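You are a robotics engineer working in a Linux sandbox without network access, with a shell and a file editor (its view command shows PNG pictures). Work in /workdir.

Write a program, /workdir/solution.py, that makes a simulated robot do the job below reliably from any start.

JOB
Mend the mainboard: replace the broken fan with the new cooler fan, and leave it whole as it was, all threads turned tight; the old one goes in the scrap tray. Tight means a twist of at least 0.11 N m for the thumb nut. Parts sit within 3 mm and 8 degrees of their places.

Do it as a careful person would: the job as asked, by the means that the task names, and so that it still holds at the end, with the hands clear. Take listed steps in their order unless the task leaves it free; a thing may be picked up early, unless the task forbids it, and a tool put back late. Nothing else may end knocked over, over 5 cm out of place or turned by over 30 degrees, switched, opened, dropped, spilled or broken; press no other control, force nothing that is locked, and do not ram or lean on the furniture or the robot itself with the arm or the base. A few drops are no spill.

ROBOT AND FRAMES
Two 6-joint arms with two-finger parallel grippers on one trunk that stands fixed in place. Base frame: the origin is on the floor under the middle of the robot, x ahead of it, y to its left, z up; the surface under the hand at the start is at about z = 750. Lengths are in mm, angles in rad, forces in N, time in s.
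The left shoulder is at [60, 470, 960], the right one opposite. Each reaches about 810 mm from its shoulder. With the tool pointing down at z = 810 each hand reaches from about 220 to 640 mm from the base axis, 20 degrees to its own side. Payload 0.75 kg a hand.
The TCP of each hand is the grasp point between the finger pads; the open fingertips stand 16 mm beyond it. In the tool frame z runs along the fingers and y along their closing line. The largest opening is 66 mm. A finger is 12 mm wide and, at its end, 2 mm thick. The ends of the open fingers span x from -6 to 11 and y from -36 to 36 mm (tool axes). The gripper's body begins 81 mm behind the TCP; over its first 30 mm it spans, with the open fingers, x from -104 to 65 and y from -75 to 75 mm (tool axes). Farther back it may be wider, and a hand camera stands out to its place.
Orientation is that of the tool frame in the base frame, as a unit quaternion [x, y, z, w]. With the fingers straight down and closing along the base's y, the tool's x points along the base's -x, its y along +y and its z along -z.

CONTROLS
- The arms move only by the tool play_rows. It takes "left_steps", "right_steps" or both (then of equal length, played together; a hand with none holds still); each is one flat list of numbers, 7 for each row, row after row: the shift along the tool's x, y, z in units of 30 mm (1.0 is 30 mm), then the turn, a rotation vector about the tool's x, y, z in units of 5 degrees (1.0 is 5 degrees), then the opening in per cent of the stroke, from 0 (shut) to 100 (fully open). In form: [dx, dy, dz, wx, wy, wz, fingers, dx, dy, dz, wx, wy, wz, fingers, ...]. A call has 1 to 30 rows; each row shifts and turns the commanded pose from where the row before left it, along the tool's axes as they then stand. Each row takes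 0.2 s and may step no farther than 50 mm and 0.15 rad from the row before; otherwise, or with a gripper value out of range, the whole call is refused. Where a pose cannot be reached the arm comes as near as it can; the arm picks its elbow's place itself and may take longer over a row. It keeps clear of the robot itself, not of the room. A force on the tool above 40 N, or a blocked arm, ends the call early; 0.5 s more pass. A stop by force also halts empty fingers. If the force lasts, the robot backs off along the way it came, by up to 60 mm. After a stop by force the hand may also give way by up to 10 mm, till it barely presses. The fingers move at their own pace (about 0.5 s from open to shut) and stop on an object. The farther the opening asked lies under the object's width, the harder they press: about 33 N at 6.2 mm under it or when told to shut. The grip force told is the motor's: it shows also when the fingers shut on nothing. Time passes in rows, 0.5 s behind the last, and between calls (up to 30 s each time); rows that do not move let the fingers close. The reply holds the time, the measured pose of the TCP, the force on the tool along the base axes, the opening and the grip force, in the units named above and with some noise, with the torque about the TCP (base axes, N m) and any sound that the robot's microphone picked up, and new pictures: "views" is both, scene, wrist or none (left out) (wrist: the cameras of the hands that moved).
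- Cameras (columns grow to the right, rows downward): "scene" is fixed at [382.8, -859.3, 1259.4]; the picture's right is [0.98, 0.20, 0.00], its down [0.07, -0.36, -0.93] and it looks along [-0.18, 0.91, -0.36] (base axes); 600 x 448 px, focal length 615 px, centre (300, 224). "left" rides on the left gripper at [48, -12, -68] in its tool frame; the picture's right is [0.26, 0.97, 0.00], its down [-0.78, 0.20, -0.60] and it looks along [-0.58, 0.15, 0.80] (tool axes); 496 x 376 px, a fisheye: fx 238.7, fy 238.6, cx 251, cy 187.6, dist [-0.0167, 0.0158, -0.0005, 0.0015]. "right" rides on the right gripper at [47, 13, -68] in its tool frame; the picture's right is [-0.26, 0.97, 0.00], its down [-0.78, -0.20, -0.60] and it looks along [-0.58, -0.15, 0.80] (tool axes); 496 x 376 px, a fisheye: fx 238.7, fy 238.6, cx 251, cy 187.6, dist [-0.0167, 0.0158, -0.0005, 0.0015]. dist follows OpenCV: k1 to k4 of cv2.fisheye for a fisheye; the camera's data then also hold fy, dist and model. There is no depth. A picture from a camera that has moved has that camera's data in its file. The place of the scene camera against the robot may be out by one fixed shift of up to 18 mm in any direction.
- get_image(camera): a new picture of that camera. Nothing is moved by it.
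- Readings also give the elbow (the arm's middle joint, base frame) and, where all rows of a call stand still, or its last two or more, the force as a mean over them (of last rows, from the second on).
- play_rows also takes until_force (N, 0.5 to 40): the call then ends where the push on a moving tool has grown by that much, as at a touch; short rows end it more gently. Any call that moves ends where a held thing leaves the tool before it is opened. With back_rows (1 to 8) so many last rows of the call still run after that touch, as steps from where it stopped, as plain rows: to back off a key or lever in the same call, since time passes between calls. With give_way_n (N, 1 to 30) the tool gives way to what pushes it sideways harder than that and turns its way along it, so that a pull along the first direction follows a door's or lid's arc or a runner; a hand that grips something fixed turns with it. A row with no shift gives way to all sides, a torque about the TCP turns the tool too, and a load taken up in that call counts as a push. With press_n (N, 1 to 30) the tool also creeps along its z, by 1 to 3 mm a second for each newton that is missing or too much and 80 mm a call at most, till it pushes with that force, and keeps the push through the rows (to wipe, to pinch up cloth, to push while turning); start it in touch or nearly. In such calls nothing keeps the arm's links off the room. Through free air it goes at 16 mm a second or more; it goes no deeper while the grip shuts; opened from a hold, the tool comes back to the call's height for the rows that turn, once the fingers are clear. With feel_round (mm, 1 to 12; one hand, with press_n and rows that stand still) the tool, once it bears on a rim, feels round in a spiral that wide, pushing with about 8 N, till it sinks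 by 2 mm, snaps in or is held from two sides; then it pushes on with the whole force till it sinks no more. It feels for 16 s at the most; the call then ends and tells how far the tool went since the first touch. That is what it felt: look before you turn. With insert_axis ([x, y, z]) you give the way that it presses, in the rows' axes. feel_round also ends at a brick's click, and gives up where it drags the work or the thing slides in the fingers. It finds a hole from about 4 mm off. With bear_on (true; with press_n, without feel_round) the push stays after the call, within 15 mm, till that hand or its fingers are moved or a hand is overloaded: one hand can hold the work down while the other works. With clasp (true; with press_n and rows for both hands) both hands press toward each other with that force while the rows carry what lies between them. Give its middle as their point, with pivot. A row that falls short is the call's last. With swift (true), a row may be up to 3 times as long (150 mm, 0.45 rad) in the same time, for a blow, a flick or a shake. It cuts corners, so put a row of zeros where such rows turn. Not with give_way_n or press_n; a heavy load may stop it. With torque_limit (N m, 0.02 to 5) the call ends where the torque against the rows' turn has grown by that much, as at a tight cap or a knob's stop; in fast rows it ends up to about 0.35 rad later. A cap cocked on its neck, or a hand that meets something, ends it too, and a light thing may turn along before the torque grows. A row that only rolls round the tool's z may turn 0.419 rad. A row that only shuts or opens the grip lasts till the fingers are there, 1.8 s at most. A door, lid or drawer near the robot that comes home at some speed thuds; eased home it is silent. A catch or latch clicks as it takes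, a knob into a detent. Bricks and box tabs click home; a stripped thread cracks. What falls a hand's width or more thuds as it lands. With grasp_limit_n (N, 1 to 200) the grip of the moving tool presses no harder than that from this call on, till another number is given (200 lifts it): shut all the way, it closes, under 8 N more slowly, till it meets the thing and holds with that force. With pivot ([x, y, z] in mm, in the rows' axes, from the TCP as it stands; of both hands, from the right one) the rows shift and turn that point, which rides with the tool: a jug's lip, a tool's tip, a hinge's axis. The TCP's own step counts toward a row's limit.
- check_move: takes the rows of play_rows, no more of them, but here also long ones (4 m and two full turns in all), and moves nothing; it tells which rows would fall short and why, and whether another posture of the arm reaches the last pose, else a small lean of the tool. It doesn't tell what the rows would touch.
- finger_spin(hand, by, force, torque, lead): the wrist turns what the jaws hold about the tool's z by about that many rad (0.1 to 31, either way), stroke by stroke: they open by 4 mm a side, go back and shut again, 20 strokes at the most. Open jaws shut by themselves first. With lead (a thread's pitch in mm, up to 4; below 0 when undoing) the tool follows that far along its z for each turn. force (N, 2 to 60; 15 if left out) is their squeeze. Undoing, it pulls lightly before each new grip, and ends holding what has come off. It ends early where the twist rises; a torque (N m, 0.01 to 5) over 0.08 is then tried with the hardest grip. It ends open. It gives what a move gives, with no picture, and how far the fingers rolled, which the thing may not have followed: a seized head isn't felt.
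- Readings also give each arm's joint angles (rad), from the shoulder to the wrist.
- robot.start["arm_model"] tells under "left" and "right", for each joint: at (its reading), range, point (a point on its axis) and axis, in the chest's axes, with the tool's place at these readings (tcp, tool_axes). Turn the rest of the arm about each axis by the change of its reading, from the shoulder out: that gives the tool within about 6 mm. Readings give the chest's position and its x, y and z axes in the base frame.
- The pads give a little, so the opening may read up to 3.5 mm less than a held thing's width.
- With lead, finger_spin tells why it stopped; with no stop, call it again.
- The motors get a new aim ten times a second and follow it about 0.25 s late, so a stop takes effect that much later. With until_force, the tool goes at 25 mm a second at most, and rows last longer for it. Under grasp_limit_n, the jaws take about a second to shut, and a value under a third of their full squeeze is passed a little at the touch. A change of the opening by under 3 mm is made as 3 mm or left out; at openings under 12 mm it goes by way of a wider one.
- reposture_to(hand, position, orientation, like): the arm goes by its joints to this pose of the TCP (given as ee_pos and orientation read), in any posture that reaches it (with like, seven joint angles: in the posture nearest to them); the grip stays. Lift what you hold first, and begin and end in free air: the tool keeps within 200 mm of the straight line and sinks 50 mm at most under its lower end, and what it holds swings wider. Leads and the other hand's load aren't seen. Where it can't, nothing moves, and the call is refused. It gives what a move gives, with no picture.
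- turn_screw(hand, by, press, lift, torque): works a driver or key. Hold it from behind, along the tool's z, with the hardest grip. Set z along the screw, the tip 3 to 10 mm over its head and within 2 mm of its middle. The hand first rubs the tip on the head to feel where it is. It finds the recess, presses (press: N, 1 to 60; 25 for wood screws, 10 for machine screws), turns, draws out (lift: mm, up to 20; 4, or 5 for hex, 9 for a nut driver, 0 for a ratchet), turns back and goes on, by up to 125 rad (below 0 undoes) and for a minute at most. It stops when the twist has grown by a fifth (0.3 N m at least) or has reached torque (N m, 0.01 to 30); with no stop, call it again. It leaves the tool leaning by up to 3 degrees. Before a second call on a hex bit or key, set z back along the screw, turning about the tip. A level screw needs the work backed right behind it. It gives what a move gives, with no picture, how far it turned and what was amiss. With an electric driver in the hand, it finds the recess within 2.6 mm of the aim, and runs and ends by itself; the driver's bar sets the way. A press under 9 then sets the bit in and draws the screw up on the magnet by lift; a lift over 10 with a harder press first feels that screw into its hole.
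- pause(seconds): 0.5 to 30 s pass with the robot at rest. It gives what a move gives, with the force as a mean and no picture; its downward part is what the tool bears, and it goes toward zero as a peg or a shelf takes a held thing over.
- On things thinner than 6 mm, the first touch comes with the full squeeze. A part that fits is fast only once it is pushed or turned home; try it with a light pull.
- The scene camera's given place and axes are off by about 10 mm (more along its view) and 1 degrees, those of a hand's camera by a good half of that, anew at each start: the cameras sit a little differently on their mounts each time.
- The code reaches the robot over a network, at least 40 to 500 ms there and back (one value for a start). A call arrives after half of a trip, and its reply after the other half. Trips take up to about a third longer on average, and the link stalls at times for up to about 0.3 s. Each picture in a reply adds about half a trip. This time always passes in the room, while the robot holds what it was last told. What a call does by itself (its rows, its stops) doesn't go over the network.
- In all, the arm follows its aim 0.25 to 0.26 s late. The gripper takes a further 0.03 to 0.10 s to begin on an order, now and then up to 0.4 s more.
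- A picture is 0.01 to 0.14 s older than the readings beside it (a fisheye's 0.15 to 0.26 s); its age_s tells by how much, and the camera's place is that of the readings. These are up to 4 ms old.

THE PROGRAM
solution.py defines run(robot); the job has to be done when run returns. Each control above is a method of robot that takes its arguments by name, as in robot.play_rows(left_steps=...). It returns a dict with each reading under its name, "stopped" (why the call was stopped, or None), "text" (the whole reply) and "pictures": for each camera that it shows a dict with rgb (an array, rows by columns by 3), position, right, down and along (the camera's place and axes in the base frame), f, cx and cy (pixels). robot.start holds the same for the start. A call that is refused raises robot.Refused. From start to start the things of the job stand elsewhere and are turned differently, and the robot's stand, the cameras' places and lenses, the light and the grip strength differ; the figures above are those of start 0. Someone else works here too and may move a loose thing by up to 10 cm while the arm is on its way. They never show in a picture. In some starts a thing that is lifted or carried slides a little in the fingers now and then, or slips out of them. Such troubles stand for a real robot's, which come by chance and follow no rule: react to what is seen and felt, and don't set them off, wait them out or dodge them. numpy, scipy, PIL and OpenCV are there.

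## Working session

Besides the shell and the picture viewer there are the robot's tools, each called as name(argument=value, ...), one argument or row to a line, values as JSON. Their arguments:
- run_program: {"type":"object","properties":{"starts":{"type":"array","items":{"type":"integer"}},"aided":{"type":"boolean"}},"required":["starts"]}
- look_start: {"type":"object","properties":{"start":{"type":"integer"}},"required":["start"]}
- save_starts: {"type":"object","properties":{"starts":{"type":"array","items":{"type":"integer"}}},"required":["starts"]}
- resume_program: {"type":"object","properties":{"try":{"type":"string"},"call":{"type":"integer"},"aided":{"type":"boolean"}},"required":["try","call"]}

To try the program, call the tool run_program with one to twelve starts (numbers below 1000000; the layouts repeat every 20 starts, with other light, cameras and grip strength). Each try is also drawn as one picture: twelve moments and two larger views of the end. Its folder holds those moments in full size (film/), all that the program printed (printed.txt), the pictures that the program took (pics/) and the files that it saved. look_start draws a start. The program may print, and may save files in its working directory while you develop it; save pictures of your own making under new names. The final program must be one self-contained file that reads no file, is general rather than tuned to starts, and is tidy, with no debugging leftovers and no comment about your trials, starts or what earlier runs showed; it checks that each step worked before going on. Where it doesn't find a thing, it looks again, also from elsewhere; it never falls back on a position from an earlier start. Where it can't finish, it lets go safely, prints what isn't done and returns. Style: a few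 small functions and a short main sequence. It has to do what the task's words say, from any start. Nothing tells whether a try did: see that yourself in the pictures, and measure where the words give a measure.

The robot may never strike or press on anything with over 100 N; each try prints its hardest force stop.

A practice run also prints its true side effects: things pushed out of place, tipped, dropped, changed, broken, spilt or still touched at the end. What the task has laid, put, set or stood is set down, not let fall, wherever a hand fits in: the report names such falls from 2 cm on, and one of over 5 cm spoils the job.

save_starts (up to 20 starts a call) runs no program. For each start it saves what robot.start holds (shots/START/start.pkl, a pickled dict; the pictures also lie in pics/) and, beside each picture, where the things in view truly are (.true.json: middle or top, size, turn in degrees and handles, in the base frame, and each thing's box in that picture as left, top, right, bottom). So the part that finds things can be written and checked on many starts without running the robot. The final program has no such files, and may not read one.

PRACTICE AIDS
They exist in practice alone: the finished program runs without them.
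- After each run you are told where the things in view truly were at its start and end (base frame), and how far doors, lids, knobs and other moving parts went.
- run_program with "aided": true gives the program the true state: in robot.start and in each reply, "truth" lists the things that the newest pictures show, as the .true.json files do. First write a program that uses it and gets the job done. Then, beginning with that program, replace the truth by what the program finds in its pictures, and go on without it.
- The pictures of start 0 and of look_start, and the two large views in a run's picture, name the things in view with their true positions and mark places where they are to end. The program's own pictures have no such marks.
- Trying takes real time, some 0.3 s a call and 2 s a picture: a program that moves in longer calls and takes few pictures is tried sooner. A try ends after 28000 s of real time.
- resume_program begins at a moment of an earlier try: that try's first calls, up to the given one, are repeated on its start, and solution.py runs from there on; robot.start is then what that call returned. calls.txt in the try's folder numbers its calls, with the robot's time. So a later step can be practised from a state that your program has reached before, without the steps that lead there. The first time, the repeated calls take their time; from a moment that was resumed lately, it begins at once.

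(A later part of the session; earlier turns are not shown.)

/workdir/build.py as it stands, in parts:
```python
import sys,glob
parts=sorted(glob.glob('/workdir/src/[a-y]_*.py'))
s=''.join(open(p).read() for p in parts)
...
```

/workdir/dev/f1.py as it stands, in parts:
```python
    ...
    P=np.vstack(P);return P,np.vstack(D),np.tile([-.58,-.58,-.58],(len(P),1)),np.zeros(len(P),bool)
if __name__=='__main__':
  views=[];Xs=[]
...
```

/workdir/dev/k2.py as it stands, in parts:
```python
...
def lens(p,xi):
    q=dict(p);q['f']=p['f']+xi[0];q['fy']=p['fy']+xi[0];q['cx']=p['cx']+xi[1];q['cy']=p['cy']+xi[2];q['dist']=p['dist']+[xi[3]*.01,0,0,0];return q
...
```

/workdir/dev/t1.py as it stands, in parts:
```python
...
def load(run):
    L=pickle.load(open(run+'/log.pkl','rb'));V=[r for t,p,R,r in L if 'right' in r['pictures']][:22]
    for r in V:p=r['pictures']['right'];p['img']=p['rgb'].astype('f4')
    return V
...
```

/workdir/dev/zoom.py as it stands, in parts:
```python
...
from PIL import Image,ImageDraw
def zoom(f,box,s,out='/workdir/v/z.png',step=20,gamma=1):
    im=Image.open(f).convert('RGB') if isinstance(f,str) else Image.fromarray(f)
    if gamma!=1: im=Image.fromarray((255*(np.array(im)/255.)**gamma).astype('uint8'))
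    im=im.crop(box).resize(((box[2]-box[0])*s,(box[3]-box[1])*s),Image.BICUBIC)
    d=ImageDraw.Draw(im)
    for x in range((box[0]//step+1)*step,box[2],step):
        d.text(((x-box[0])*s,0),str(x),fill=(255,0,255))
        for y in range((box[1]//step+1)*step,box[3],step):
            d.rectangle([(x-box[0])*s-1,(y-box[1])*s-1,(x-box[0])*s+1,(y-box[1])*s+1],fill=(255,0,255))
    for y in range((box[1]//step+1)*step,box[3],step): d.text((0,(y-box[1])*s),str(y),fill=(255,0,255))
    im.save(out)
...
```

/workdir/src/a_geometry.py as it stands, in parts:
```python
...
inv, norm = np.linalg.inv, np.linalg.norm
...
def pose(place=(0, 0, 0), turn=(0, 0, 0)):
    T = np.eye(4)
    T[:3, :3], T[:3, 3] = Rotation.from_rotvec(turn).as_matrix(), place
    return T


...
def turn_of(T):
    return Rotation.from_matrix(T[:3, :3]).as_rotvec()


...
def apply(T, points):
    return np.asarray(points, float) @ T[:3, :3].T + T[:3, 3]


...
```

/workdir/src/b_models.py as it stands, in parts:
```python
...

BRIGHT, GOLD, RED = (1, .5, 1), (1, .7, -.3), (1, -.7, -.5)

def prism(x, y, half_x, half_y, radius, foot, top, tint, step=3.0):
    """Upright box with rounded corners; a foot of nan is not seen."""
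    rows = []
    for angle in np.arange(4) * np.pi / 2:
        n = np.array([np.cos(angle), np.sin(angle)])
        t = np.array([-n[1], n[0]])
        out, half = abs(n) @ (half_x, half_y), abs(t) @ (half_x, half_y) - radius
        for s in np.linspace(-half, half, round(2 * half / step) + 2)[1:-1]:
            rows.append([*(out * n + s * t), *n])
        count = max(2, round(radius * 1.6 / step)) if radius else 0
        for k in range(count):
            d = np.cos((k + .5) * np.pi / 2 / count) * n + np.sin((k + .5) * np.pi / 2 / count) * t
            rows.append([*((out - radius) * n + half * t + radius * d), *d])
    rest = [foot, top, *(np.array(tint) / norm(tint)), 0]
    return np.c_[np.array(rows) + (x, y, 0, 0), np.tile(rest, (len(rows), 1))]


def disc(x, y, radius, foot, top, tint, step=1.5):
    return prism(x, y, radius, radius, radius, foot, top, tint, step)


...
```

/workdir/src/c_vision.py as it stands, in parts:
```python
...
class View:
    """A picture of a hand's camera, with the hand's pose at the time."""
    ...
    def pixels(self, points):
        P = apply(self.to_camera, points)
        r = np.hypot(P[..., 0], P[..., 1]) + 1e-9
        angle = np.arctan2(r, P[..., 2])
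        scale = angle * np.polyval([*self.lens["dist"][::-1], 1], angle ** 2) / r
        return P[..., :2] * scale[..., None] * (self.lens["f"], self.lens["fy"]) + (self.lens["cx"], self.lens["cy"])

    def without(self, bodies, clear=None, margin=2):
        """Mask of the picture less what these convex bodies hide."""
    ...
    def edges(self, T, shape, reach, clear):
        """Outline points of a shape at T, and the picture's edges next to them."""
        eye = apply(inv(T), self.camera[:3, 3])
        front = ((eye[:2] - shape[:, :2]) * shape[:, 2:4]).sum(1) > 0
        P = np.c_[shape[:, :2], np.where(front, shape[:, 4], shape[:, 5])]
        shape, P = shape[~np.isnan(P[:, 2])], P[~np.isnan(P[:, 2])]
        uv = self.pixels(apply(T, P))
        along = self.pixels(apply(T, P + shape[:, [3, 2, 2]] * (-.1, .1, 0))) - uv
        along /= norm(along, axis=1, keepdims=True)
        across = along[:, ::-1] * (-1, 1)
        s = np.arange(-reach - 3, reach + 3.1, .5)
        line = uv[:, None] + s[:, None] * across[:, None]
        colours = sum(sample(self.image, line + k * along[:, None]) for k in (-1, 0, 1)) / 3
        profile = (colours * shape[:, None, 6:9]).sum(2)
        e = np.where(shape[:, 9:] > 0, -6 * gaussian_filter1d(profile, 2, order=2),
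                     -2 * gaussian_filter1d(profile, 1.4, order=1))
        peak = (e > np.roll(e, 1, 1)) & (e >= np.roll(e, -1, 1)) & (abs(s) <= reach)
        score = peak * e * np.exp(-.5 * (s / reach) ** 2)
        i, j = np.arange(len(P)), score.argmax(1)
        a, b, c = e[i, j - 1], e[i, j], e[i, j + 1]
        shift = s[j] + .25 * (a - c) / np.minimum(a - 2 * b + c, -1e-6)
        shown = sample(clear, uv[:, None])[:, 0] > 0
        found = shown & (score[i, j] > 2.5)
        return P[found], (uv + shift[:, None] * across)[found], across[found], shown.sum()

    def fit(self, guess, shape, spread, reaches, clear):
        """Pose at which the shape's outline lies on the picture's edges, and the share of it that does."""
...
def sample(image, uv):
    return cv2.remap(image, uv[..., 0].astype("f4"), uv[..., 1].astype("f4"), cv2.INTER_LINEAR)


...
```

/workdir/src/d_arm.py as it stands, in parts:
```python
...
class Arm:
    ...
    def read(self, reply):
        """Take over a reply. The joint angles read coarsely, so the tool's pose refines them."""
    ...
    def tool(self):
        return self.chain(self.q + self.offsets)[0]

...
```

```bash
cd /workdir; d=$(ls -d runs/*_start0 | tail -1); cut -c1-200 $d/log.txt | grep -v ^sight | sed 's/ M \[[^]]*\]//'
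```

```text
cal [ 0.    0.12  0.09 -1.99 -1.19 -3.17] [-3.35  0.3  -0.55] [ 0.03 -0.03 -0.18] [ 294.42 -148.46  750.37    0.      0.      0.06] rms [0.92 0.38 0.32 0.4  0.75 0.16]
nut above see 0.94 [-0.56 -0.95 -0.03 -0.04  0.4   0.01]
at 5 [-20.5   20.31 121.89] F [1.9, 3.5, -1.6] w 30.0 0.1 None t 76.1 56.16
stroke [-20.03  20.32 122.6 ] F [-1.1, -1.4, 4.2] w 17.0 16.1 None t 81.3 67.4
stroke [-19.75  20.58 122.76] F [-1.6, -2.7, 1.9] w 16.8 16.0 None t 89.5 82.63
stroke [-19.78  20.61 123.22] F [-2.4, -2.4, 0.1] w 17.2 12.2 None t 97.8 98.58
stroke [-19.54  20.8  123.48] F [0.3, 1.3, 1.9] w 16.8 12.7 None t 106.0 114.27
stroke [-19.7   20.5  123.78] F [0.7, 0.7, 3.7] w 17.0 16.3 None t 114.4 130.12
stroke [-20.    20.23 123.73] F [-0.9, -0.1, 1.3] w 16.8 12.2 None t 122.8 142.17
stroke [-19.57  20.06 124.65] F [-0.3, 0.1, 0.2] w 17.2 12.2 None t 130.9 151.67
stroke [-19.09  20.5  124.8 ] F [1.0, 1.0, 0.2] w 16.8 12.7 None t 139.3 162.43
lifted [-19.27  20.83 138.98] F [0.2, -0.2, -5.4] w 16.8 12.8 None t 140.9 164.77
nut held see 0.87 [-0.41  0.92  0.25  0.12  0.36  0.31]
nut held see 0.95 [ 1.17 -0.06 -0.01  0.28  0.17  0.12]
down [ -36.   -134.63   18.36] F [5.1, 4.2, -3.9] w 16.8 12.4 None t 161.7 184.9
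[('thumb nut', [256.0, -280.0, 756.0], 46.0, 0), ('thumb nut', [307.0, -164.0, 860.0], -89.0, 0)]
nut above see 0.9 [-0.29  0.08  0.11  0.2   0.03 -0.12]
at 8 [ 20.55 -20.18 122.39] F [3.3, 2.7, -2.2] w 28.8 0.2 None t 180.7 198.87
stroke [ 20.4  -20.18 123.45] F [2.2, 1.6, 0.1] w 16.8 13.0 None t 186.0 212.69
stroke [ 19.67 -20.55 124.32] F [-4.1, -3.9, -0.1] w 16.8 15.3 None t 194.6 230.86
stroke [ 21.11 -19.86 125.02] F [1.2, 0.8, -0.6] w 17.0 15.9 None t 202.9 246.31
stroke [ 20.96 -19.93 125.73] F [0.2, -0.1, 1.7] w 16.8 12.4 None t 210.9 260.2
stroke [ 21.58 -19.64 126.3 ] F [0.6, 0.9, -0.2] w 16.8 16.9 None t 219.3 274.37
stroke [ 20.16 -20.46 127.03] F [-0.3, -1.0, 2.8] w 16.8 15.2 None t 227.4 288.05
stroke [ 20.43 -20.29 127.82] F [-1.3, -1.9, 1.3] w 17.0 16.0 None t 235.5 300.44
stroke [ 20.95 -19.98 128.4 ] F [0.1, -0.8, 0.1] w 16.8 15.8 None t 243.9 314.38
lifted [ 20.54 -20.37 143.16] F [0.7, 0.1, -4.7] w 16.8 16.3 None t 245.5 316.82
nut held see 0.9 [-0.7  -0.43 -0.17  0.1   0.24  0.06]
nut held see 0.94 [ 0.76 -0.67  0.05  0.06  0.19  0.01]
down [   2.99 -133.15   17.81] F [1.3, -0.1, 12.8] w 16.8 16.0 None t 274.2 348.1
[('thumb nut', [256.0, -280.0, 756.0], 46.0, 0), ('thumb nut', [295.0, -279.0, 756.0], 15.0, 0)]
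spacer above see 0.95 [ 0.17  0.96 -0.01  0.12  0.08  0.07]
at 5 [-19.73  20.09 112.6 ] F [-0.5, -0.8, -2.7] w 26.7 0.1 None t 289.1 360.23
shut [-19.91  20.08 112.5 ] F [1.2, 2.7, 2.6] w 12.4 12.0 None t 291.1 365.27
spacer gripped see 0.93 [-0.15  0.03  0.34  0.16  0.01  0.03]
lifted [-22.57  19.28 136.16] F [0.8, 1.0, -4.9] w 12.2 15.5 None t 294.3 375.64
spacer held see 0.94 [ 0.39 -0.08  0.22  0.23 -0.02 -0.03]
down [  44.58 -136.41   18.12] F [1.9, 1.5, 3.0] w 12.2 15.8 None t 302.3 384.54
[('brass spacer', [335.0, -281.0, 755.0], -90.0, 0), ('brass spacer', [307.0, -164.0, 849.0], -89.0, 0)]
spacer above see 0.9 [-1.   -0.86  0.02  0.    0.19 -0.03]
at 10 [ 20.04 -19.44 111.71] F [5.2, 5.1, -1.2] w 27.1 0.1 None t 321.9 404.38
shut [ 20.27 -19.18 111.76] F [-2.2, -3.5, 0.5] w 12.4 12.0 None t 323.8 406.03
spacer gripped see 0.94 [ 0.27  0.55 -0.04  0.04  0.1   0.04]
lifted [ 19.21 -20.93 133.19] F [0.7, -0.1, -5.8] w 12.2 16.6 None t 326.9 414.04
spacer held see 0.94 [ 0.88  0.45  0.04  0.2  -0.08  0.  ]
down [  83.66 -136.24   17.62] F [-5.6, -4.3, 2.0] w 12.2 16.0 None t 335.9 424.07
[('brass spacer', [335.0, -281.0, 755.0], -90.0, 0), ('brass spacer', [375.0, -280.0, 755.0], -90.0, 0)]
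grille above see 0.94 [ 0.09 -0.17  0.16  0.17 -0.01  0.  ]
at 4 [ -0.33  -0.22 103.95] F [1.1, 2.5, -4.8] w 65.9 0.1 None t 349.6 434.68
shut [ -0.4   -0.23 103.33] F [4.1, 5.3, 2.0] w 49.4 12.9 None t 351.4 439.19
grille gripped see 0.97 [-0.66 -0.27  0.12  0.1   0.22  0.06]
lifted [ -1.09  -1.81 133.76] F [0.1, 0.3, -5.8] w 49.4 13.1 None t 354.6 446.71
grille held see 0.9 [-0.32 -0.45  0.19  0.05  0.08 -0.01]
[('mainboard', [287.0, -145.0, 805.0], -89.0, 0), ('fan grille', [287.0, -146.0, 871.0], -89.0, 0)]
down [ -41.55 -198.59   17.13] F [5.2, 1.8, -5.4] w 49.4 13.2 None t 364.0 455.7
[('fan grille', [250.0, -345.0, 754.0], -90.0, 0)]
filter above see 0.94 [ 0.57  0.85  0.13  0.13  0.01 -0.02]
at 11 [ 0.07 -0.06 94.9 ] F [-3.6, -6.2, 1.0] w 64.3 0.1 None t 386.0 471.46
shut [ 0.36  0.26 94.92] F [1.1, 2.9, 0.6] w 49.4 12.8 None t 387.8 473.95
filter gripped see 0.96 [-0.39 -0.48  0.2  -0.    0.15 -0.05]
lifted [ -0.74  -0.84 135.09] F [0.9, 0.2, -5.4] w 49.4 13.0 None t 391.6 480.65
filter held see 0.91 [ 0.19 -0.11  0.09  0.11  0.11 -0.03]
[('mainboard', [287.0, -145.0, 805.0], -89.0, 0), ('dust filter', [286.0, -145.0, 872.0], -89.0, 0)]
down [  34.81 -199.95   17.36] F [1.8, 0.7, 3.6] w 49.4 12.9 None t 400.1 489.49
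[('dust filter', [326.0, -345.0, 754.0], -90.0, 0)]
duct above see 0.94 [-0.19 -0.26  0.1   0.01  0.03  0.06]
at 5 [-0.32  0.4  81.39] F [1.3, 2.1, -3.5] w 64.3 0.1 None t 416.3 501.47
shut [-0.89  0.75 81.42] F [1.6, 3.6, 0.6] w 49.4 12.5 None t 418.1 502.41
duct gripped see 0.95 [-0.17  0.39  0.23  0.01  0.24 -0.04]
lifted [ -2.38  -1.38 133.94] F [0.6, -0.5, -4.8] w 49.4 12.2 None t 422.6 508.02
duct held see 0.91 [ 0.26 -0.07  0.38  0.13  0.08  0.05]
[('mainboard', [287.0, -145.0, 805.0], -89.0, 0), ('air duct', [285.0, -146.0, 873.0], -89.0, 0)]
down [ -42.28 -283.79   17.55] F [3.5, 1.0, -4.0] w 49.4 12.3 None t 434.0 519.91
[('air duct', [252.0, -430.0, 757.0], -90.0, 0)]
broken above see 0.95 [-0.09 -0.44  0.27 -0.01  0.11 -0.03]
at 9 [ 0.38 -0.27 66.38] F [-4.6, -5.9, 1.4] w 64.3 0.1 None t 456.2 532.94
shut [ 1.02  0.06 66.19] F [1.6, 3.0, 0.2] w 49.4 13.0 None t 457.9 533.9
broken gripped see 0.88 [-0.06  0.59  0.36  0.06  0.08  0.05]
lifted [ -0.21  -1.78 134.72] F [0.4, -0.4, -6.7] w 49.4 12.4 None t 463.2 538.95
broken held see 0.9 [ 0.06 -0.32  0.17  0.1   0.03 -0.07]
[('mainboard', [287.0, -145.0, 805.0], -89.0, 0), ('broken fan', [286.0, -146.0, 875.0], -89.0, 0)]
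down [  33.61 -284.13   17.59] F [1.6, 0.6, -4.6] w 49.4 12.0 None t 476.0 551.77
[('broken fan', [325.0, -429.0, 757.0], -90.0, 0)]
empty see 0.93 [0.23 0.32 0.26 0.16 0.06 0.02]
empty see 0.91 [ 0.2   0.67  0.3   0.21  0.09 -0.01]
saved end t 494.0
```

```bash
cd /workdir; cat > dev/lib.py <<'EOF'
import sys,pickle,glob,os,time
exec(''.join(open(p).read() for p in sorted(glob.glob('/workdir/src/[a-y]_*.py'))))
np.set_printoptions(precision=2,suppress=True,linewidth=200)
def show(T): return np.r_[T[:3, 3], np.degrees(turn_of(T))]
def log(*a): pass
def shots(run): return pickle.load(open(f'/workdir/runs/{run}/shots.pkl','rb'))
def view(s): return View(s['pic'],s['tool'],s['mount'],s['width'])
def crop(v,c,h,k,marks=()):
    M=np.array([[k,0,k*(h-c[0])],[0,k,k*(h-c[1])]],float)
    im=cv2.warpAffine(v.lens['rgb'],M,(2*h*k,2*h*k),flags=cv2.INTER_CUBIC)
    for uv,col in marks:
        for u in uv: cv2.circle(im,tuple(np.round(M@np.r_[u,1]).astype(int).tolist()),1,col,-1)
    return im
def sheet(ims,cols,out='/workdir/v/z.png'):
    ims=list(ims)+[ims[0]*0]*(-len(ims)%cols)
    cv2.imwrite(out,np.vstack([np.hstack(ims[i:i+cols]) for i in range(0,len(ims),cols)])[...,::-1])
def label(im,t): cv2.putText(im,t,(3,14),0,.45,(255,0,255),1);return im
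EOF
cat > /tmp/a.py <<'EOF'
exec(open('/workdir/dev/lib.py').read())
S=shots('013_start21');print([s['tag'] for s in S])
ims=[]
for s in S:
    if s['tag'] in ('nut held','spacer held','grille held','filter held','duct held','broken held','empty') and len(ims)<20:
        v=view(s);ims.append(label(crop(v,(240,160),95,2),s['tag']))
sheet(ims[:1]+ims[2:],4)
EOF
python3 /tmp/a.py
```

```text
['nut above', 'nut held', 'nut held', 'nut over table', 'nut on table', 'nut above', 'nut held', 'nut held', 'nut over table', 'nut on table', 'spacer above', 'spacer gripped', 'spacer held', 'spacer over table', 'spacer on table', 'spacer above', 'spacer gripped', 'spacer held', 'spacer over table', 'spacer on table', 'grille above', 'grille gripped', 'grille held', 'grille over table', 'grille on table', 'filter above', 'filter gripped', 'filter held', 'filter over table', 'filter on table', 'duct above', 'duct gripped', 'duct held', 'duct over table', 'duct on table', 'broken above', 'broken gripped', 'broken held', 'broken over table', 'broken on table', 'empty', 'empty', 'all']
```

View /workdir/v/z.png

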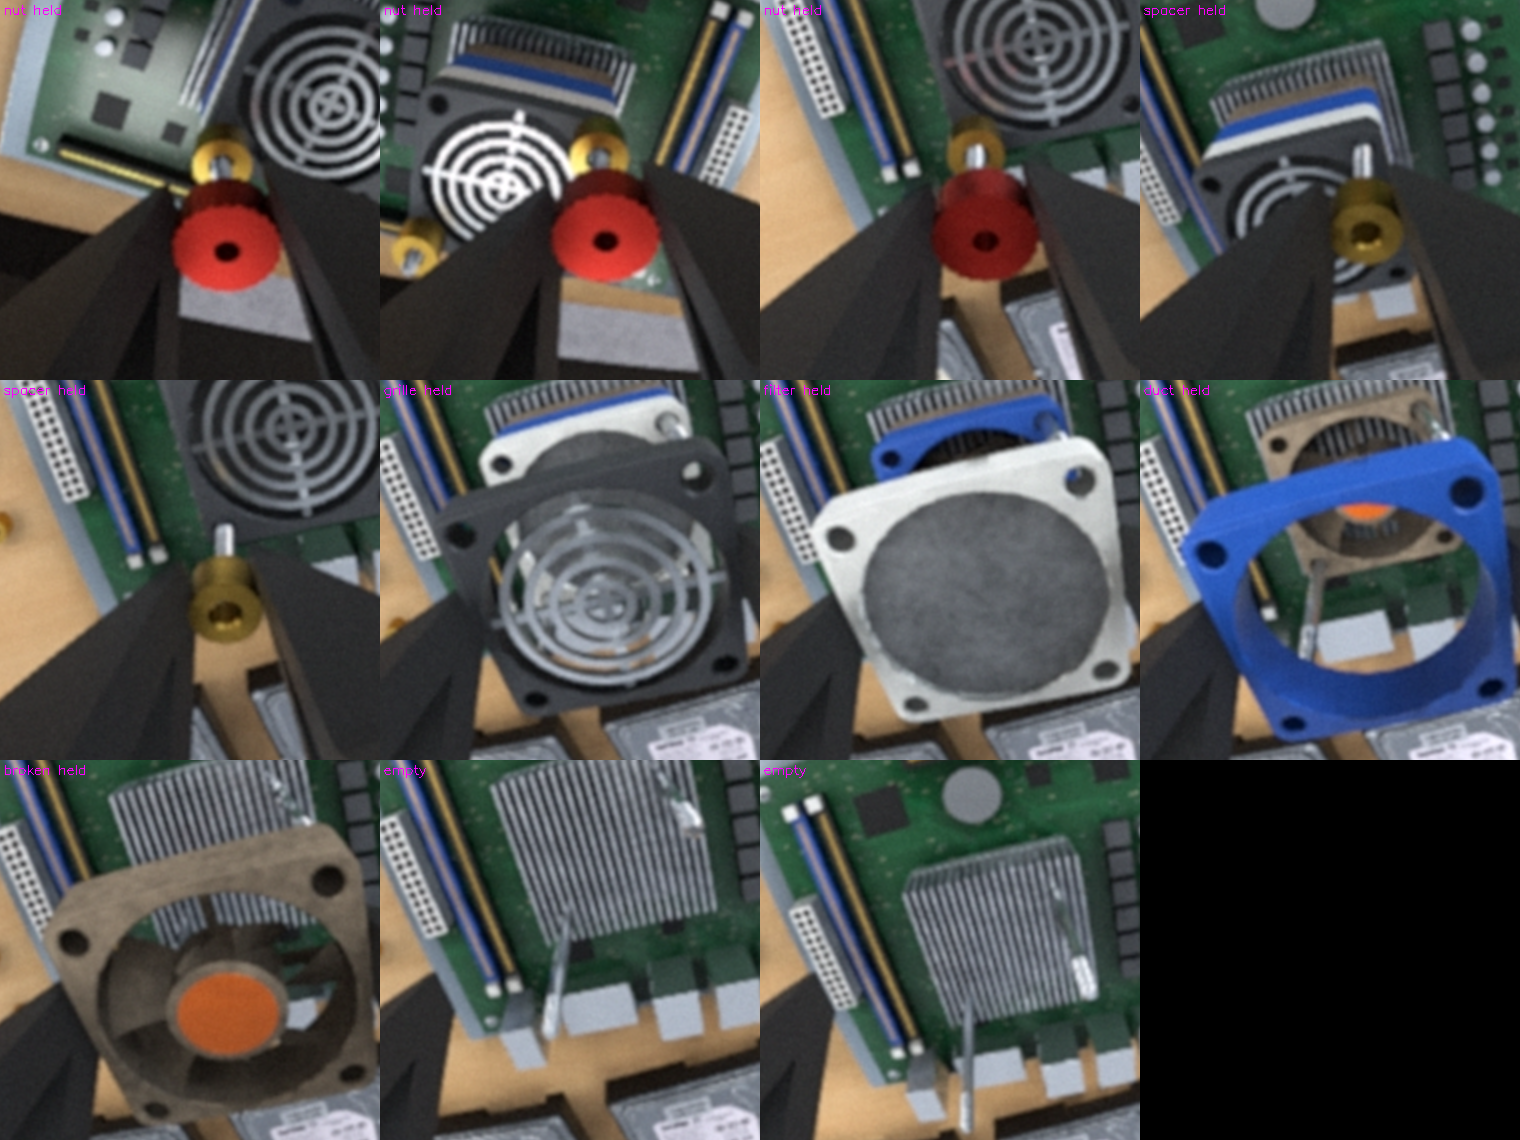

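```bash
cd /workdir; cat > /tmp/a.py <<'EOF'
exec(open('/workdir/dev/lib.py').read())
ims=[]
S=shots('013_start25')
for s in S:
    if s['tag'].endswith('on table') :
        v=view(s);ims.append(label(crop(v,(245,125),95,2),s['tag']))
for s in S:
    if s['tag'] in('grille over table','spacer over table','nut over table'):
        v=view(s);ims.append(label(crop(v,(245,160),95,2),s['tag']))
ims=[ims[i] for i in (0,2,4,5,6,7,8,10,12)]
for r in ('013_start0','013_start21','013_start25'):
    ims.append(crop(view(shots(r)[-1]),(250,150),190,1))
sheet(ims,4)
EOF
python3 /tmp/a.py
```

```text
(no output)
```

View /workdir/v/z.png

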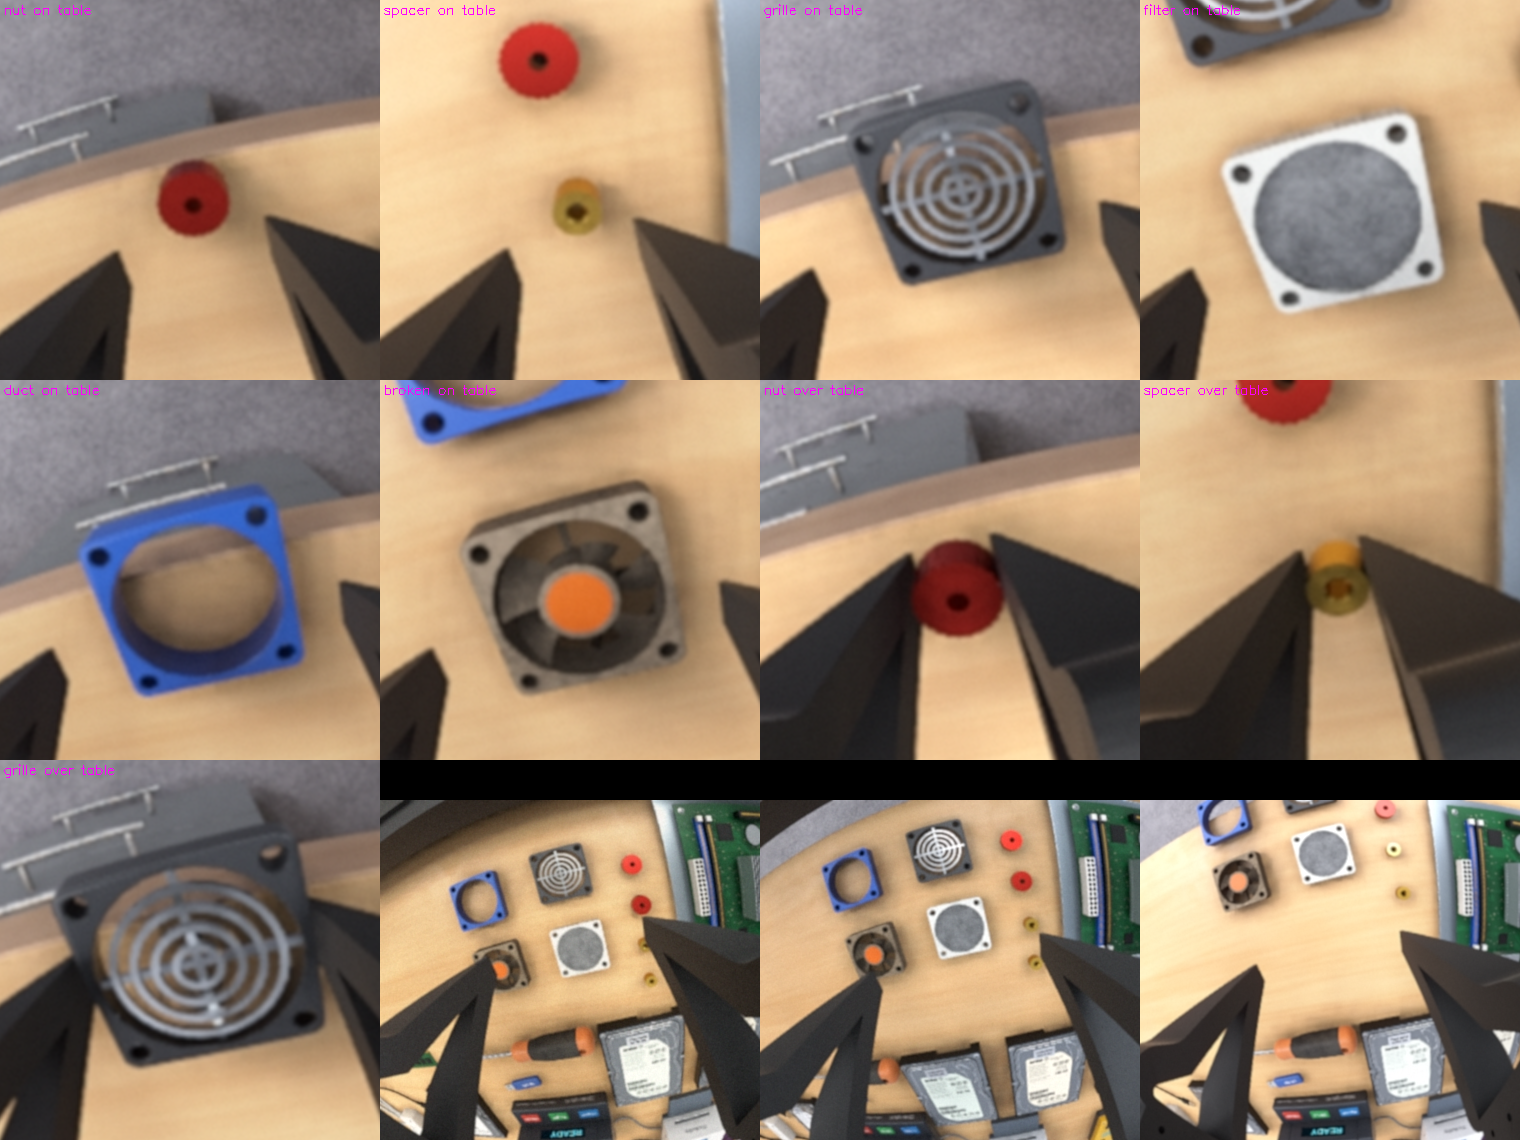

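```bash
cd /workdir; python3 - <<'EOF'
p='src/c_vision.py';s=open(p).read()
a=s.index("        profile = (colours");b=s.index("        peak = ")
s=s[:a]+'''        slope = -2 * gaussian_filter1d(colours, 1.4, axis=1, order=1)
        lines = shape[:, 9] > 0
        slope[lines] = -6 * gaussian_filter1d(colours[lines], 2, axis=1, order=2)
        tint = shape[:, None, 6:9]
        e = np.where(tint.any(2), (slope * tint).sum(2), norm(slope, axis=2))
'''+s[b:]
open(p,'w').write(s)
p='src/b_models.py';s=open(p).read()
s=s.replace("BRIGHT, GOLD, RED = (1, .5, 1), (1, .7, -.3), (1, -.7, -.5)","ANY, DARK, BRIGHT, GOLD, RED = (0, 0, 0), (-1, -1, -1), (1, .5, 1), (1, .7, -.3), (1, -.7, -.5)")
s=s.replace("*(np.array(tint) / norm(tint)), 0]","*(np.array(tint) / max(norm(tint), 1)), 0]")
open(p,'w').write(s)
EOF
cat > dev/m1.py <<'EOF'
exec(open('/workdir/dev/lib.py').read())
H=dict(nut=12,spacer=10,grille=8,filter=9,duct=14,broken=15)
def shape(n,d):
    h=H[n]
    if n in('nut','spacer'):
        return np.vstack([disc(0,0,d[0],0,h,ANY,1.),disc(0,0,d[1],h,h,ANY,.7),disc(0,0,d[0],h,np.nan,ANY,1.)])
    return np.vstack([prism(0,0,d[0],d[0],d[1],0,h,ANY,2),disc(0,0,d[3],h,h,ANY,3)]+[disc(x,y,d[2],h,h,DARK,1.) for x in(-20,20) for y in(-20,20)])
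D=dict(nut=[9,2.05],spacer=[6.5,2.55],grille=[25,4,2.55,23],filter=[25,4,2.55,23],duct=[25,4,2.55,23],broken=[25,4,2.55,23])
FOOT=dict(spacer=93.6,grille=85.6,filter=76.6,duct=62.6,broken=47.6)
if __name__=='__main__':
  ims=[]
  for n in H:
    V=[]
    for run in ('013_start0','013_start21','013_start25'):
        for s in shots(run):
            if s['tag'].split()[0]!=n or s['tag'].endswith('above'):continue
            v=view(s);T=v.tool@pose((0,0,(48.5 if 'on table' in s['tag'] else 18.5)),(0,np.pi,0))
            V.append([v,T,s,run])
    d=np.array(D[n],float)
    for it in range(3):
        R=[]
        for e in V:
            v,T=e[:2];clear=v.without([],np.ones_like(v.clear))
            sp=[3,3,3,.02,.05,.03] if len(d)>2 else [3,3,3,.005,.02,1e-4]
            e[1],sh=v.fit(T,shape(n,d),sp,(10,7,5,3,2,1.5) if it==0 else (2,1.5),clear);e[2]['share']=sh
            S=shape(n,d);P,uv,ac,_=v.edges(e[1],S,1.5,clear)
            r=((v.pixels(apply(e[1],P))-uv)*ac).sum(1);k=norm(v.pixels(apply(e[1],P+[.1,0,0]))-v.pixels(apply(e[1],P)),axis=1)*10
            R.append(np.c_[P,-r/k])
        R=np.vstack(R);rad=np.hypot(R[:,0],R[:,1]);hole=np.hypot(abs(R[:,0])-20,abs(R[:,1])-20)<3
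        if len(d)>2:
            g=[(np.maximum(abs(R[:,0]),abs(R[:,1]))>d[0]-.01),(abs(R[:,:2]).min(1)>22)&~hole,hole,abs(rad-d[3])<.01]
        else: g=[(rad>4),rad<4,(rad>4)&(R[:,2]==0)]
        m=np.array([np.median(R[x,3]) for x in g]);print(n,d,m)
        if len(d)>2: d+=[m[0],m[1]/.35,-m[2]*-1,m[3]]*np.array([-1,1,-1,-1])*0
    for v,T,s,run in V:
        b=s.get('board');t=show(inv(v.tool)@T@pose(turn=(0,np.pi,0)))
        if run=='013_start0' or 'gripped' in s['tag']:print('  ',run[-2:],s['tag'],'%.2f'%s['share'],t,show(inv(b)@T) if 'gripped' in s['tag'] else T[2,3].round(1) if 'on t' in s['tag'] else '')
    for e in (V[-2],V[-3]):
        v,T=e[:2];P,uv,ac,_=v.edges(T,shape(n,d),1.5,v.clear*0+1);k=2 if len(d)>2 else 5
        ims.append(crop(v,v.pixels(apply(T,[0,0,5])),190//k,k,[(v.pixels(apply(T,P)),(0,255,0))]))
  sheet(ims,4)
EOF
python3 dev/m1.py
```

```text
nut [9.   2.05] [ 0.    0.06 -0.17]
nut [9.   2.05] [-0.    0.05 -0.1 ]
nut [9.   2.05] [-0.    0.05 -0.06]
   t0 nut held 0.78 [-0.69 -0.07 15.6   0.   -1.91  0.  ] 
   t0 nut held 0.69 [-0.84 -0.24 16.01  0.   -1.67  0.  ] 
   t0 nut over table 0.66 [ 0.05 -0.14 15.59 -0.16  0.71 -0.  ] 
   t0 nut on table 0.88 [ 0.46 -1.5  51.44  0.08 -1.81  0.  ] 747.9
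   t0 nut held 0.74 [-0.98  0.04 19.25  0.02 -1.5  -0.  ] 
   t0 nut held 0.83 [-2.81 -0.55 22.16  0.04 -2.65  0.  ] 
   t0 nut over table 0.70 [-1.26 -0.15 20.56 -0.11  0.24  0.  ] 
   t0 nut on table 0.93 [-0.3   1.1  51.8   0.1  -2.07  0.  ] 748.0
spacer [6.5  2.55] [-0.01  0.12 -0.02]
spacer [6.5  2.55] [-0.01  0.11 -0.01]
spacer [6.5  2.55] [-0.01  0.1  -0.01]
   t0 spacer gripped 0.61 [ 0.07 -0.19 18.54  0.01 -0.23  0.  ] [-19.72  20.16  93.59  -0.09  -0.28  -0.05]
   t0 spacer held 0.68 [-0.68 -0.46 20.23  0.01 -0.24 -0.  ] 
   t0 spacer over table 0.71 [-0.5  -0.52 19.79  0.05 -0.01 -0.  ] 
   t0 spacer on table 0.41 [ 0.11 -1.21 53.03 -0.02 -0.26 -0.  ] 743.7
   t0 spacer gripped 0.68 [-1.13 -0.58 19.33  0.11  0.4  -0.  ] [ 21.17 -20.02  92.5   -0.09   0.18   0.43]
   t0 spacer held 0.65 [-0.86 -0.5  19.12  0.02  0.87 -0.  ] 
   t0 spacer over table 0.63 [-1.05 -0.45 19.23 -0.05  0.23  0.  ] 
   t0 spacer on table 0.78 [-2.69 -2.56 53.1  -0.07 -0.55 -0.  ] 748.3
   21 spacer gripped 0.57 [-0.16  0.27 18.51  0.01  0.02  0.  ] [-19.94  20.22  94.81  -0.15   0.2    0.05]
   21 spacer gripped 0.76 [-0.57 -0.1  19.38 -0.02 -0.77 -0.  ] [ 21.15 -19.64  92.69   0.03  -0.73  -0.08]
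   25 spacer gripped 0.60 [ 1.05 -0.02 18.94 -0.02  0.57  0.  ] [-19.74  20.22  93.36   0.32   0.38   0.18]
   25 spacer gripped 0.61 [-0.42 -0.38 19.09 -0.05 -0.48 -0.  ] [ 20.4  -20.71  92.61  -0.17  -0.27   0.06]
grille [25.    4.    2.55 23.  ] [ 0.01 -0.03 -0.12 -0.39]
grille [25.    4.    2.55 23.  ] [ 0.02 -0.02 -0.12 -0.39]
grille [25.    4.    2.55 23.  ] [ 0.02 -0.02 -0.12 -0.39]
   t0 grille gripped 0.59 [-0.67 -0.63 18.84 -0.59 -0.07 -0.63] [ 0.52 -0.5  84.56  0.61 -0.37  0.53]
   t0 grille held 0.56 [-0.66 -0.4  18.76  0.6  -0.46 -0.17] 
   t0 grille over table 0.69 [-0.48 -0.34 18.43 -0.23  0.53 -0.26] 
   t0 grille on table 0.78 [ 2.48 -2.61 52.67 -0.08  1.1  -0.37] 748.5
   21 grille gripped 0.52 [-0.42 -0.3  19.81 -0.33 -0.11 -0.16] [ 0.86 -1.03 84.3   0.18 -0.06  0.02]
   25 grille gripped 0.58 [-0.05 -0.34 19.76 -0.37  0.67 -0.44] [ 0.33 -0.44 84.61  0.23  0.73  0.29]
filter [25.    4.    2.55 23.  ] [ 0.01 -0.03 -0.07 -0.51]
filter [25.    4.    2.55 23.  ] [ 0.01 -0.03 -0.07 -0.51]
filter [25.    4.    2.55 23.  ] [ 0.01 -0.03 -0.07 -0.51]
   t0 filter gripped 0.64 [ 0.68 -0.24 18.25  0.23  0.06 -0.07] [-0.14  0.48 76.48 -0.33 -0.09 -0.  ]
   t0 filter held 0.72 [ 0.69 -0.27 18.24  0.25 -0.25 -0.05] 
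   t0 filter over table 0.72 [ 0.51 -0.25 18.52 -0.03  0.06 -0.15] 
   t0 filter on table 0.66 [ 0.06 -2.56 51.02  0.3   0.6  -0.11] 749.0
   21 filter gripped 0.68 [ 0.04  0.06 18.42 -0.2   0.3   0.24] [ 0.25  0.61 76.48  0.06  0.68 -0.11]
   25 filter gripped 0.71 [ 1.62 -0.01 18.72  0.21  0.51 -0.06] [ 0.31  0.53 76.45 -0.35  0.37 -0.22]
duct [25.    4.    2.55 23.  ] [ 0.01 -0.04 -0.11 -0.39]
duct [25.    4.    2.55 23.  ] [ 0.01 -0.04 -0.11 -0.39]
duct [25.    4.    2.55 23.  ] [ 0.01 -0.04 -0.1  -0.39]
   t0 duct gripped 0.61 [-0.51 -0.09 18.55  0.22  1.68  0.51] [-0.42  0.29 62.62 -0.05  1.5  -0.17]
   t0 duct held 0.72 [-0.65 -0.29 18.83  0.01 -0.52  0.01] 
   t0 duct over table 0.75 [-0.85 -0.34 19.11 -0.07  1.19 -0.09] 
   t0 duct on table 0.76 [ 1.08 -1.06 53.64 -0.44  0.32 -0.28] 748.3
   21 duct gripped 0.61 [-0.    0.09 18.12 -0.35  1.27  0.09] [ 0.22 -0.18 62.45  0.42  1.42 -0.06]
   25 duct gripped 0.61 [ 0.65  0.05 18.54  0.23  1.64  0.13] [ 0.14  0.58 62.49 -0.21  1.48 -0.2 ]
broken [25.    4.    2.55 23.  ] [ 0.   -0.06 -0.03 -0.46]
broken [25.    4.    2.55 23.  ] [ 0.   -0.05 -0.03 -0.46]
broken [25.    4.    2.55 23.  ] [ 0.01 -0.05 -0.03 -0.45]
   t0 broken gripped 0.62 [ 1.12 -0.43 18.49  0.21 -0.28  0.22] [ 0.01 -0.86 47.47 -0.17 -0.7  -0.02]
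   t0 broken held 0.68 [ 1.16 -0.39 18.5   0.5   0.49  0.5 ] 
   t0 broken over table 0.72 [ 1.1  -0.29 18.47 -0.04  1.14  0.31] 
   t0 broken on table 0.40 [-0.64 -0.85 54.59  2.31  0.41 -0.9 ] 748.3
   21 broken gripped 0.59 [-1.4  -0.15 18.96  0.07 -0.72 -0.  ] [ 0.11 -0.75 47.15 -0.04 -0.62 -0.12]
   25 broken gripped 0.58 [-0.89 -0.1  18.66 -0.13  0.21  0.36] [ 0.27 -0.49 47.55 -0.19  0.37 -0.44]
```

View /workdir/v/z.png

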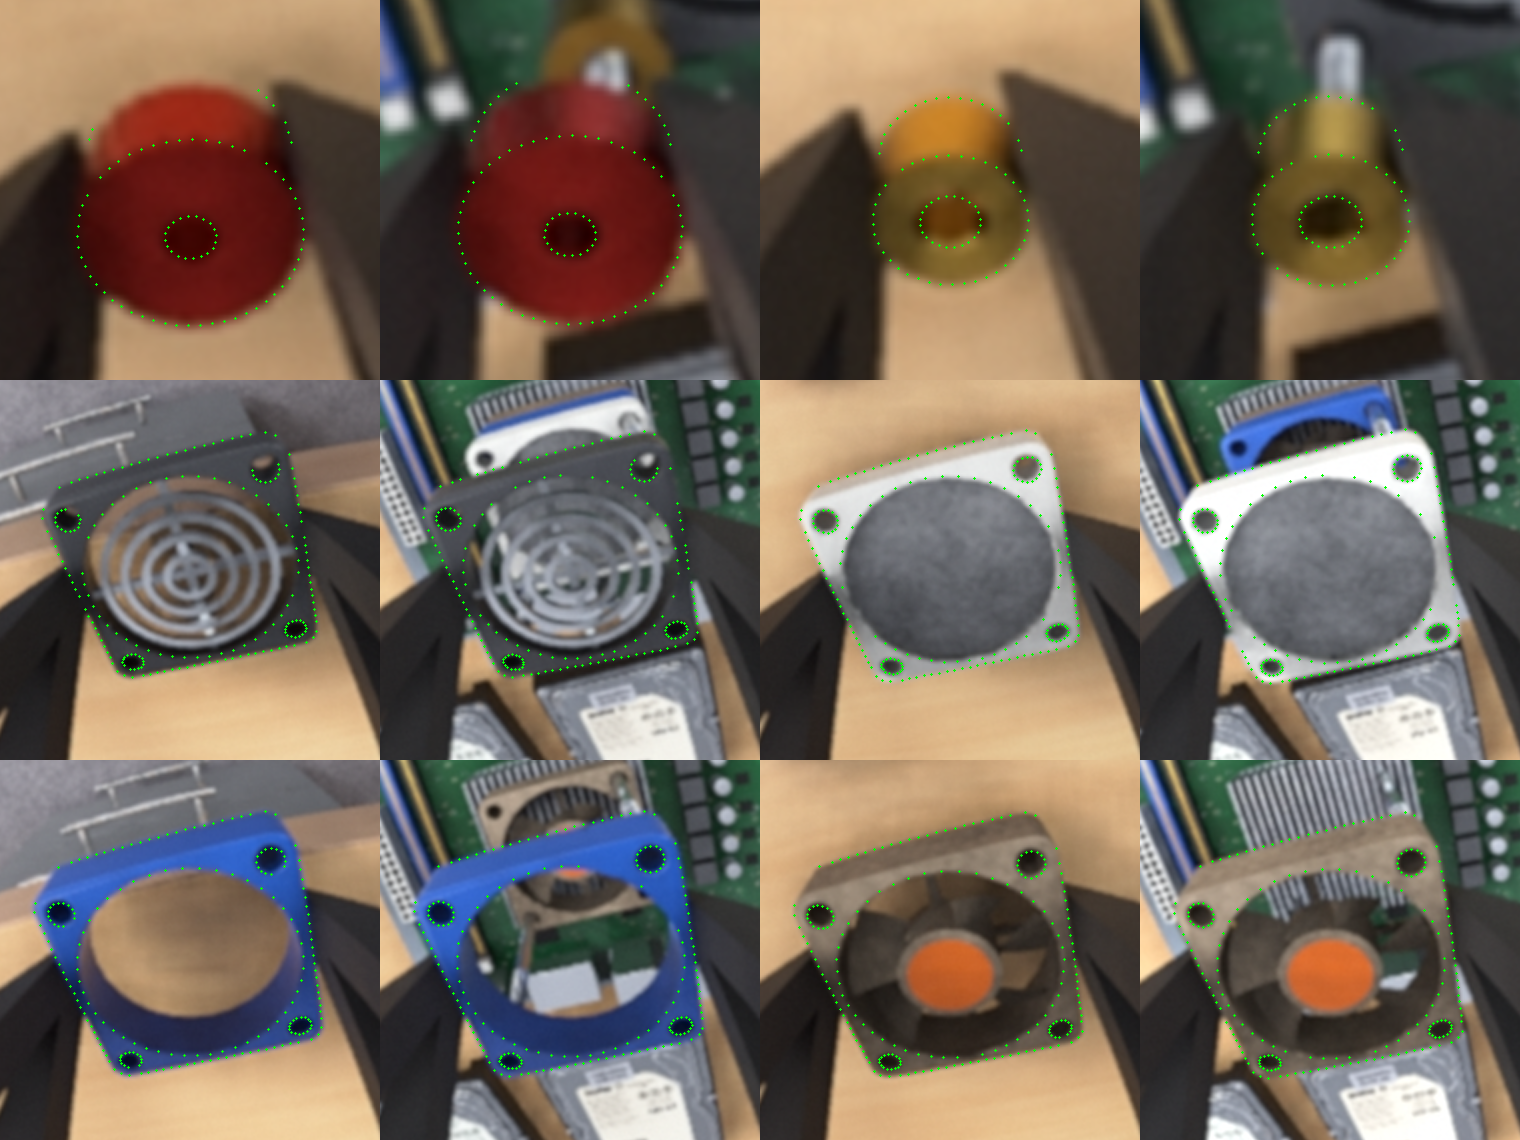

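```bash
cd /workdir; cat > dev/m2.py <<'EOF'
exec(open('/workdir/dev/lib.py').read())
def shape(n,d):
    h=12 if n=='nut' else 10
    return np.vstack([disc(0,0,d[0],d[2],h,ANY,1.),disc(0,0,d[1],h,h,ANY,.7),disc(0,0,d[0],h,np.nan,ANY,1.)])
for n,Ds in (('nut',[(9,2.1,f) for f in (1,2,2.5,3,3.5,4)]),('spacer',[(6.5,2.65,0),(6.5,2.75,0)])):
  for d in Ds:
    out=[];sh=[]
    for run in ('013_start0','013_start21','013_start25'):
        for s in shots(run):
            if s['tag'].split()[0]!=n or s['tag'].endswith(('above','on table')):continue
            v=view(s);T=v.tool@pose((0,0,18.5),(0,np.pi,0))
            T,a=v.fit(T,shape(n,d),[3,3,3,.005,.005,1e-4],(10,7,5,3,2,1.5),v.clear*0+1);sh.append(a);out.append(show(inv(v.tool)@T)[:3])
    out=np.array(out).reshape(6,3,3);print(n,d,np.mean(sh).round(3),out.std(1).mean(0),out.mean((0,1)))
    if d in((9,2.1,3),(6.5,2.65,0)):print(out.reshape(6,9))
EOF
python3 dev/m2.py; for s in 21 25; do grep -E "^cal|^stroke|lifted" runs/013_start$s/log.txt | cut -c1-150 | sed 's/ M \[[^]]*\]//' | awk 'NR==1||NR==9||NR==10||NR==18||NR==19'; done
```

```text
nut (9, 2.1, 1) 0.725 [0.48 0.13 0.84] [ 0.28 -0.04 17.33]
nut (9, 2.1, 2) 0.831 [0.29 0.1  0.59] [-0.03 -0.12 17.7 ]
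nut (9, 2.1, 2.5) 0.87 [0.18 0.08 0.47] [ 0.29 -0.05 17.3 ]
nut (9, 2.1, 3) 0.876 [0.16 0.07 0.46] [ 0.67  0.05 16.82]
[[ 0.13  0.03 14.86 -0.05 -0.07 15.36 -0.15 -0.16 15.73]
 [-0.46  0.14 18.77 -1.   -0.16 20.18 -0.97 -0.09 20.11]
 [-0.    0.12 15.7   0.19  0.21 15.25 -0.05  0.12 15.81]
 [ 1.23  0.2  16.95  1.07  0.11 17.32  1.13  0.13 17.25]
 [ 1.49 -0.   16.33  1.66  0.13 15.77  1.24 -0.05 16.64]
 [ 2.56  0.16 15.53  2.11  0.03 17.45  1.98 -0.01 17.71]]
nut (9, 2.1, 3.5) 0.828 [0.25 0.09 0.52] [ 0.77  0.07 16.69]
nut (9, 2.1, 4) 0.758 [0.28 0.1  0.57] [ 0.64  0.03 16.85]
spacer (6.5, 2.65, 0) 0.679 [0.24 0.1  0.39] [-0.32 -0.23 19.19]
[[ 0.06 -0.21 18.65 -0.46 -0.41 19.94 -0.45 -0.51 19.71]
 [-1.2  -0.58 19.32 -0.9  -0.49 19.02 -0.99 -0.42 19.05]
 [-0.13  0.28 18.43 -0.81 -0.09 19.3  -0.88 -0.1  19.47]
 [-0.48 -0.11 19.37  0.02 -0.08 18.52 -0.45 -0.09 19.1 ]
 [ 1.01 -0.02 18.87  0.62 -0.15 19.8   0.43 -0.3  19.86]
 [-0.33 -0.36 19.03 -0.07 -0.19 18.54 -0.68 -0.36 19.5 ]]
spacer (6.5, 2.75, 0) 0.71 [0.24 0.09 0.39] [-0.31 -0.23 19.17]
cal [ 0.   -0.27  0.49  0.05  0.04 -0.15] [-0.95 -1.77  8.31] [-0.19 -0.35 -0.2 ] [ 323.   -135.54  750.39    0.      0.     -4.73] rms [0.41 0.74 0.1
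stroke [-19.5   19.85 124.92] F [-2.3, -3.3, 0.1] w 17.1 12.7 None t 144.7 173.48
lifted [-19.62  19.36 137.89] F [0.6, 0.1, -5.2] w 17.1 12.9 None t 146.4 175.84
stroke [ 19.9  -19.97 125.94] F [-1.0, -1.5, -0.2] w 16.8 12.5 None t 252.4 346.82
lifted [ 19.63 -20.44 139.16] F [0.9, 0.2, -5.9] w 16.8 13.1 None t 254.1 350.96
cal [ 0.    0.23 -0.23 -2.33  0.26 -2.49] [ 5.05  1.4  -5.7 ] [-0.58  0.5   0.18] [ 396.96 -348.51  750.11    0.      0.     -6.96] rms [0.21 0.19 0.2
stroke [-21.19  20.04 125.31] F [-0.7, -0.7, -0.4] w 16.9 12.9 None t 147.2 181.88
lifted [-20.95  19.3  140.56] F [1.2, -1.2, -5.3] w 16.9 12.6 None t 148.9 185.17
stroke [ 19.66 -19.63 124.48] F [2.0, 0.9, 0.6] w 16.9 12.8 None t 256.7 346.09
lifted [ 20.23 -21.01 138.28] F [0.2, 0.3, -5.8] w 16.9 13.0 None t 258.4 349.66
```

```bash
cd /workdir; cat > /tmp/a.py <<'EOF'
exec(open('/workdir/dev/m1.py').read().split("if __name__")[0])
np.set_printoptions(precision=0)
ims=[]
for n in ('grille','broken','filter'):
  for run in ('013_start0','013_start21'):
    s=[s for s in shots(run) if s['tag']==n+' over table'][0];v=view(s);T=v.tool@pose((0,0,18.5),(0,np.pi,0))
    d=[25,4,2.45,22.5];T,sh=v.fit(T,shape(n,d),[3,3,3,.02,.02,.03],(10,7,5,3,2,1.5),v.clear*0+1)
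    g=np.arange(-30,30,.16);P=np.stack(np.meshgrid(g,g,[H[n]],indexing='ij'),-1)[:,:,0];im=sample(v.image,v.pixels(apply(T,P)));ims.append(im.astype('u1'))
    r=np.hypot(P[...,0],P[...,1])
    if run[-1]=='1':print(n,round(sh,2),np.array([im[abs(r-a)<.25][:,0].mean() for a in np.arange(.5,24,.5)]))
sheet(ims[1::2],3)
EOF
python3 /tmp/a.py
```

```text
grille 0.78 [113. 109. 103.  97.  91.  89.  95. 112. 126. 128. 119. 103.  92.  87.  84.  91. 111. 127. 131. 125. 112. 101.  94.  90.  94. 112. 129. 134. 127. 111.  96.  89.  87.  93. 112. 128. 131. 119.  93.
  68.  56.  52.  52.  52.  51.  49.  49.]
broken 0.89 [169. 169. 169. 169. 169. 169. 169. 169. 169. 169. 168. 168. 168. 167. 165. 157. 138. 114.  98.  89.  74.  58.  51.  51.  51.  51.  49.  48.  47.  46.  46.  45.  46.  46.  46.  47.  47.  48.  49.
  49.  49.  49.  50.  55.  69.  83.  88.]
filter 0.88 [ 90.  89.  88.  89.  90.  89.  89.  89.  89.  89.  88.  87.  86.  87.  86.  86.  86.  87.  88.  88.  88.  88.  88.  88.  88.  89.  89.  88.  88.  88.  88.  88.  87.  86.  86.  85.  85.  84.  82.
  80.  79.  79.  84.  99. 130. 158. 168.]
```

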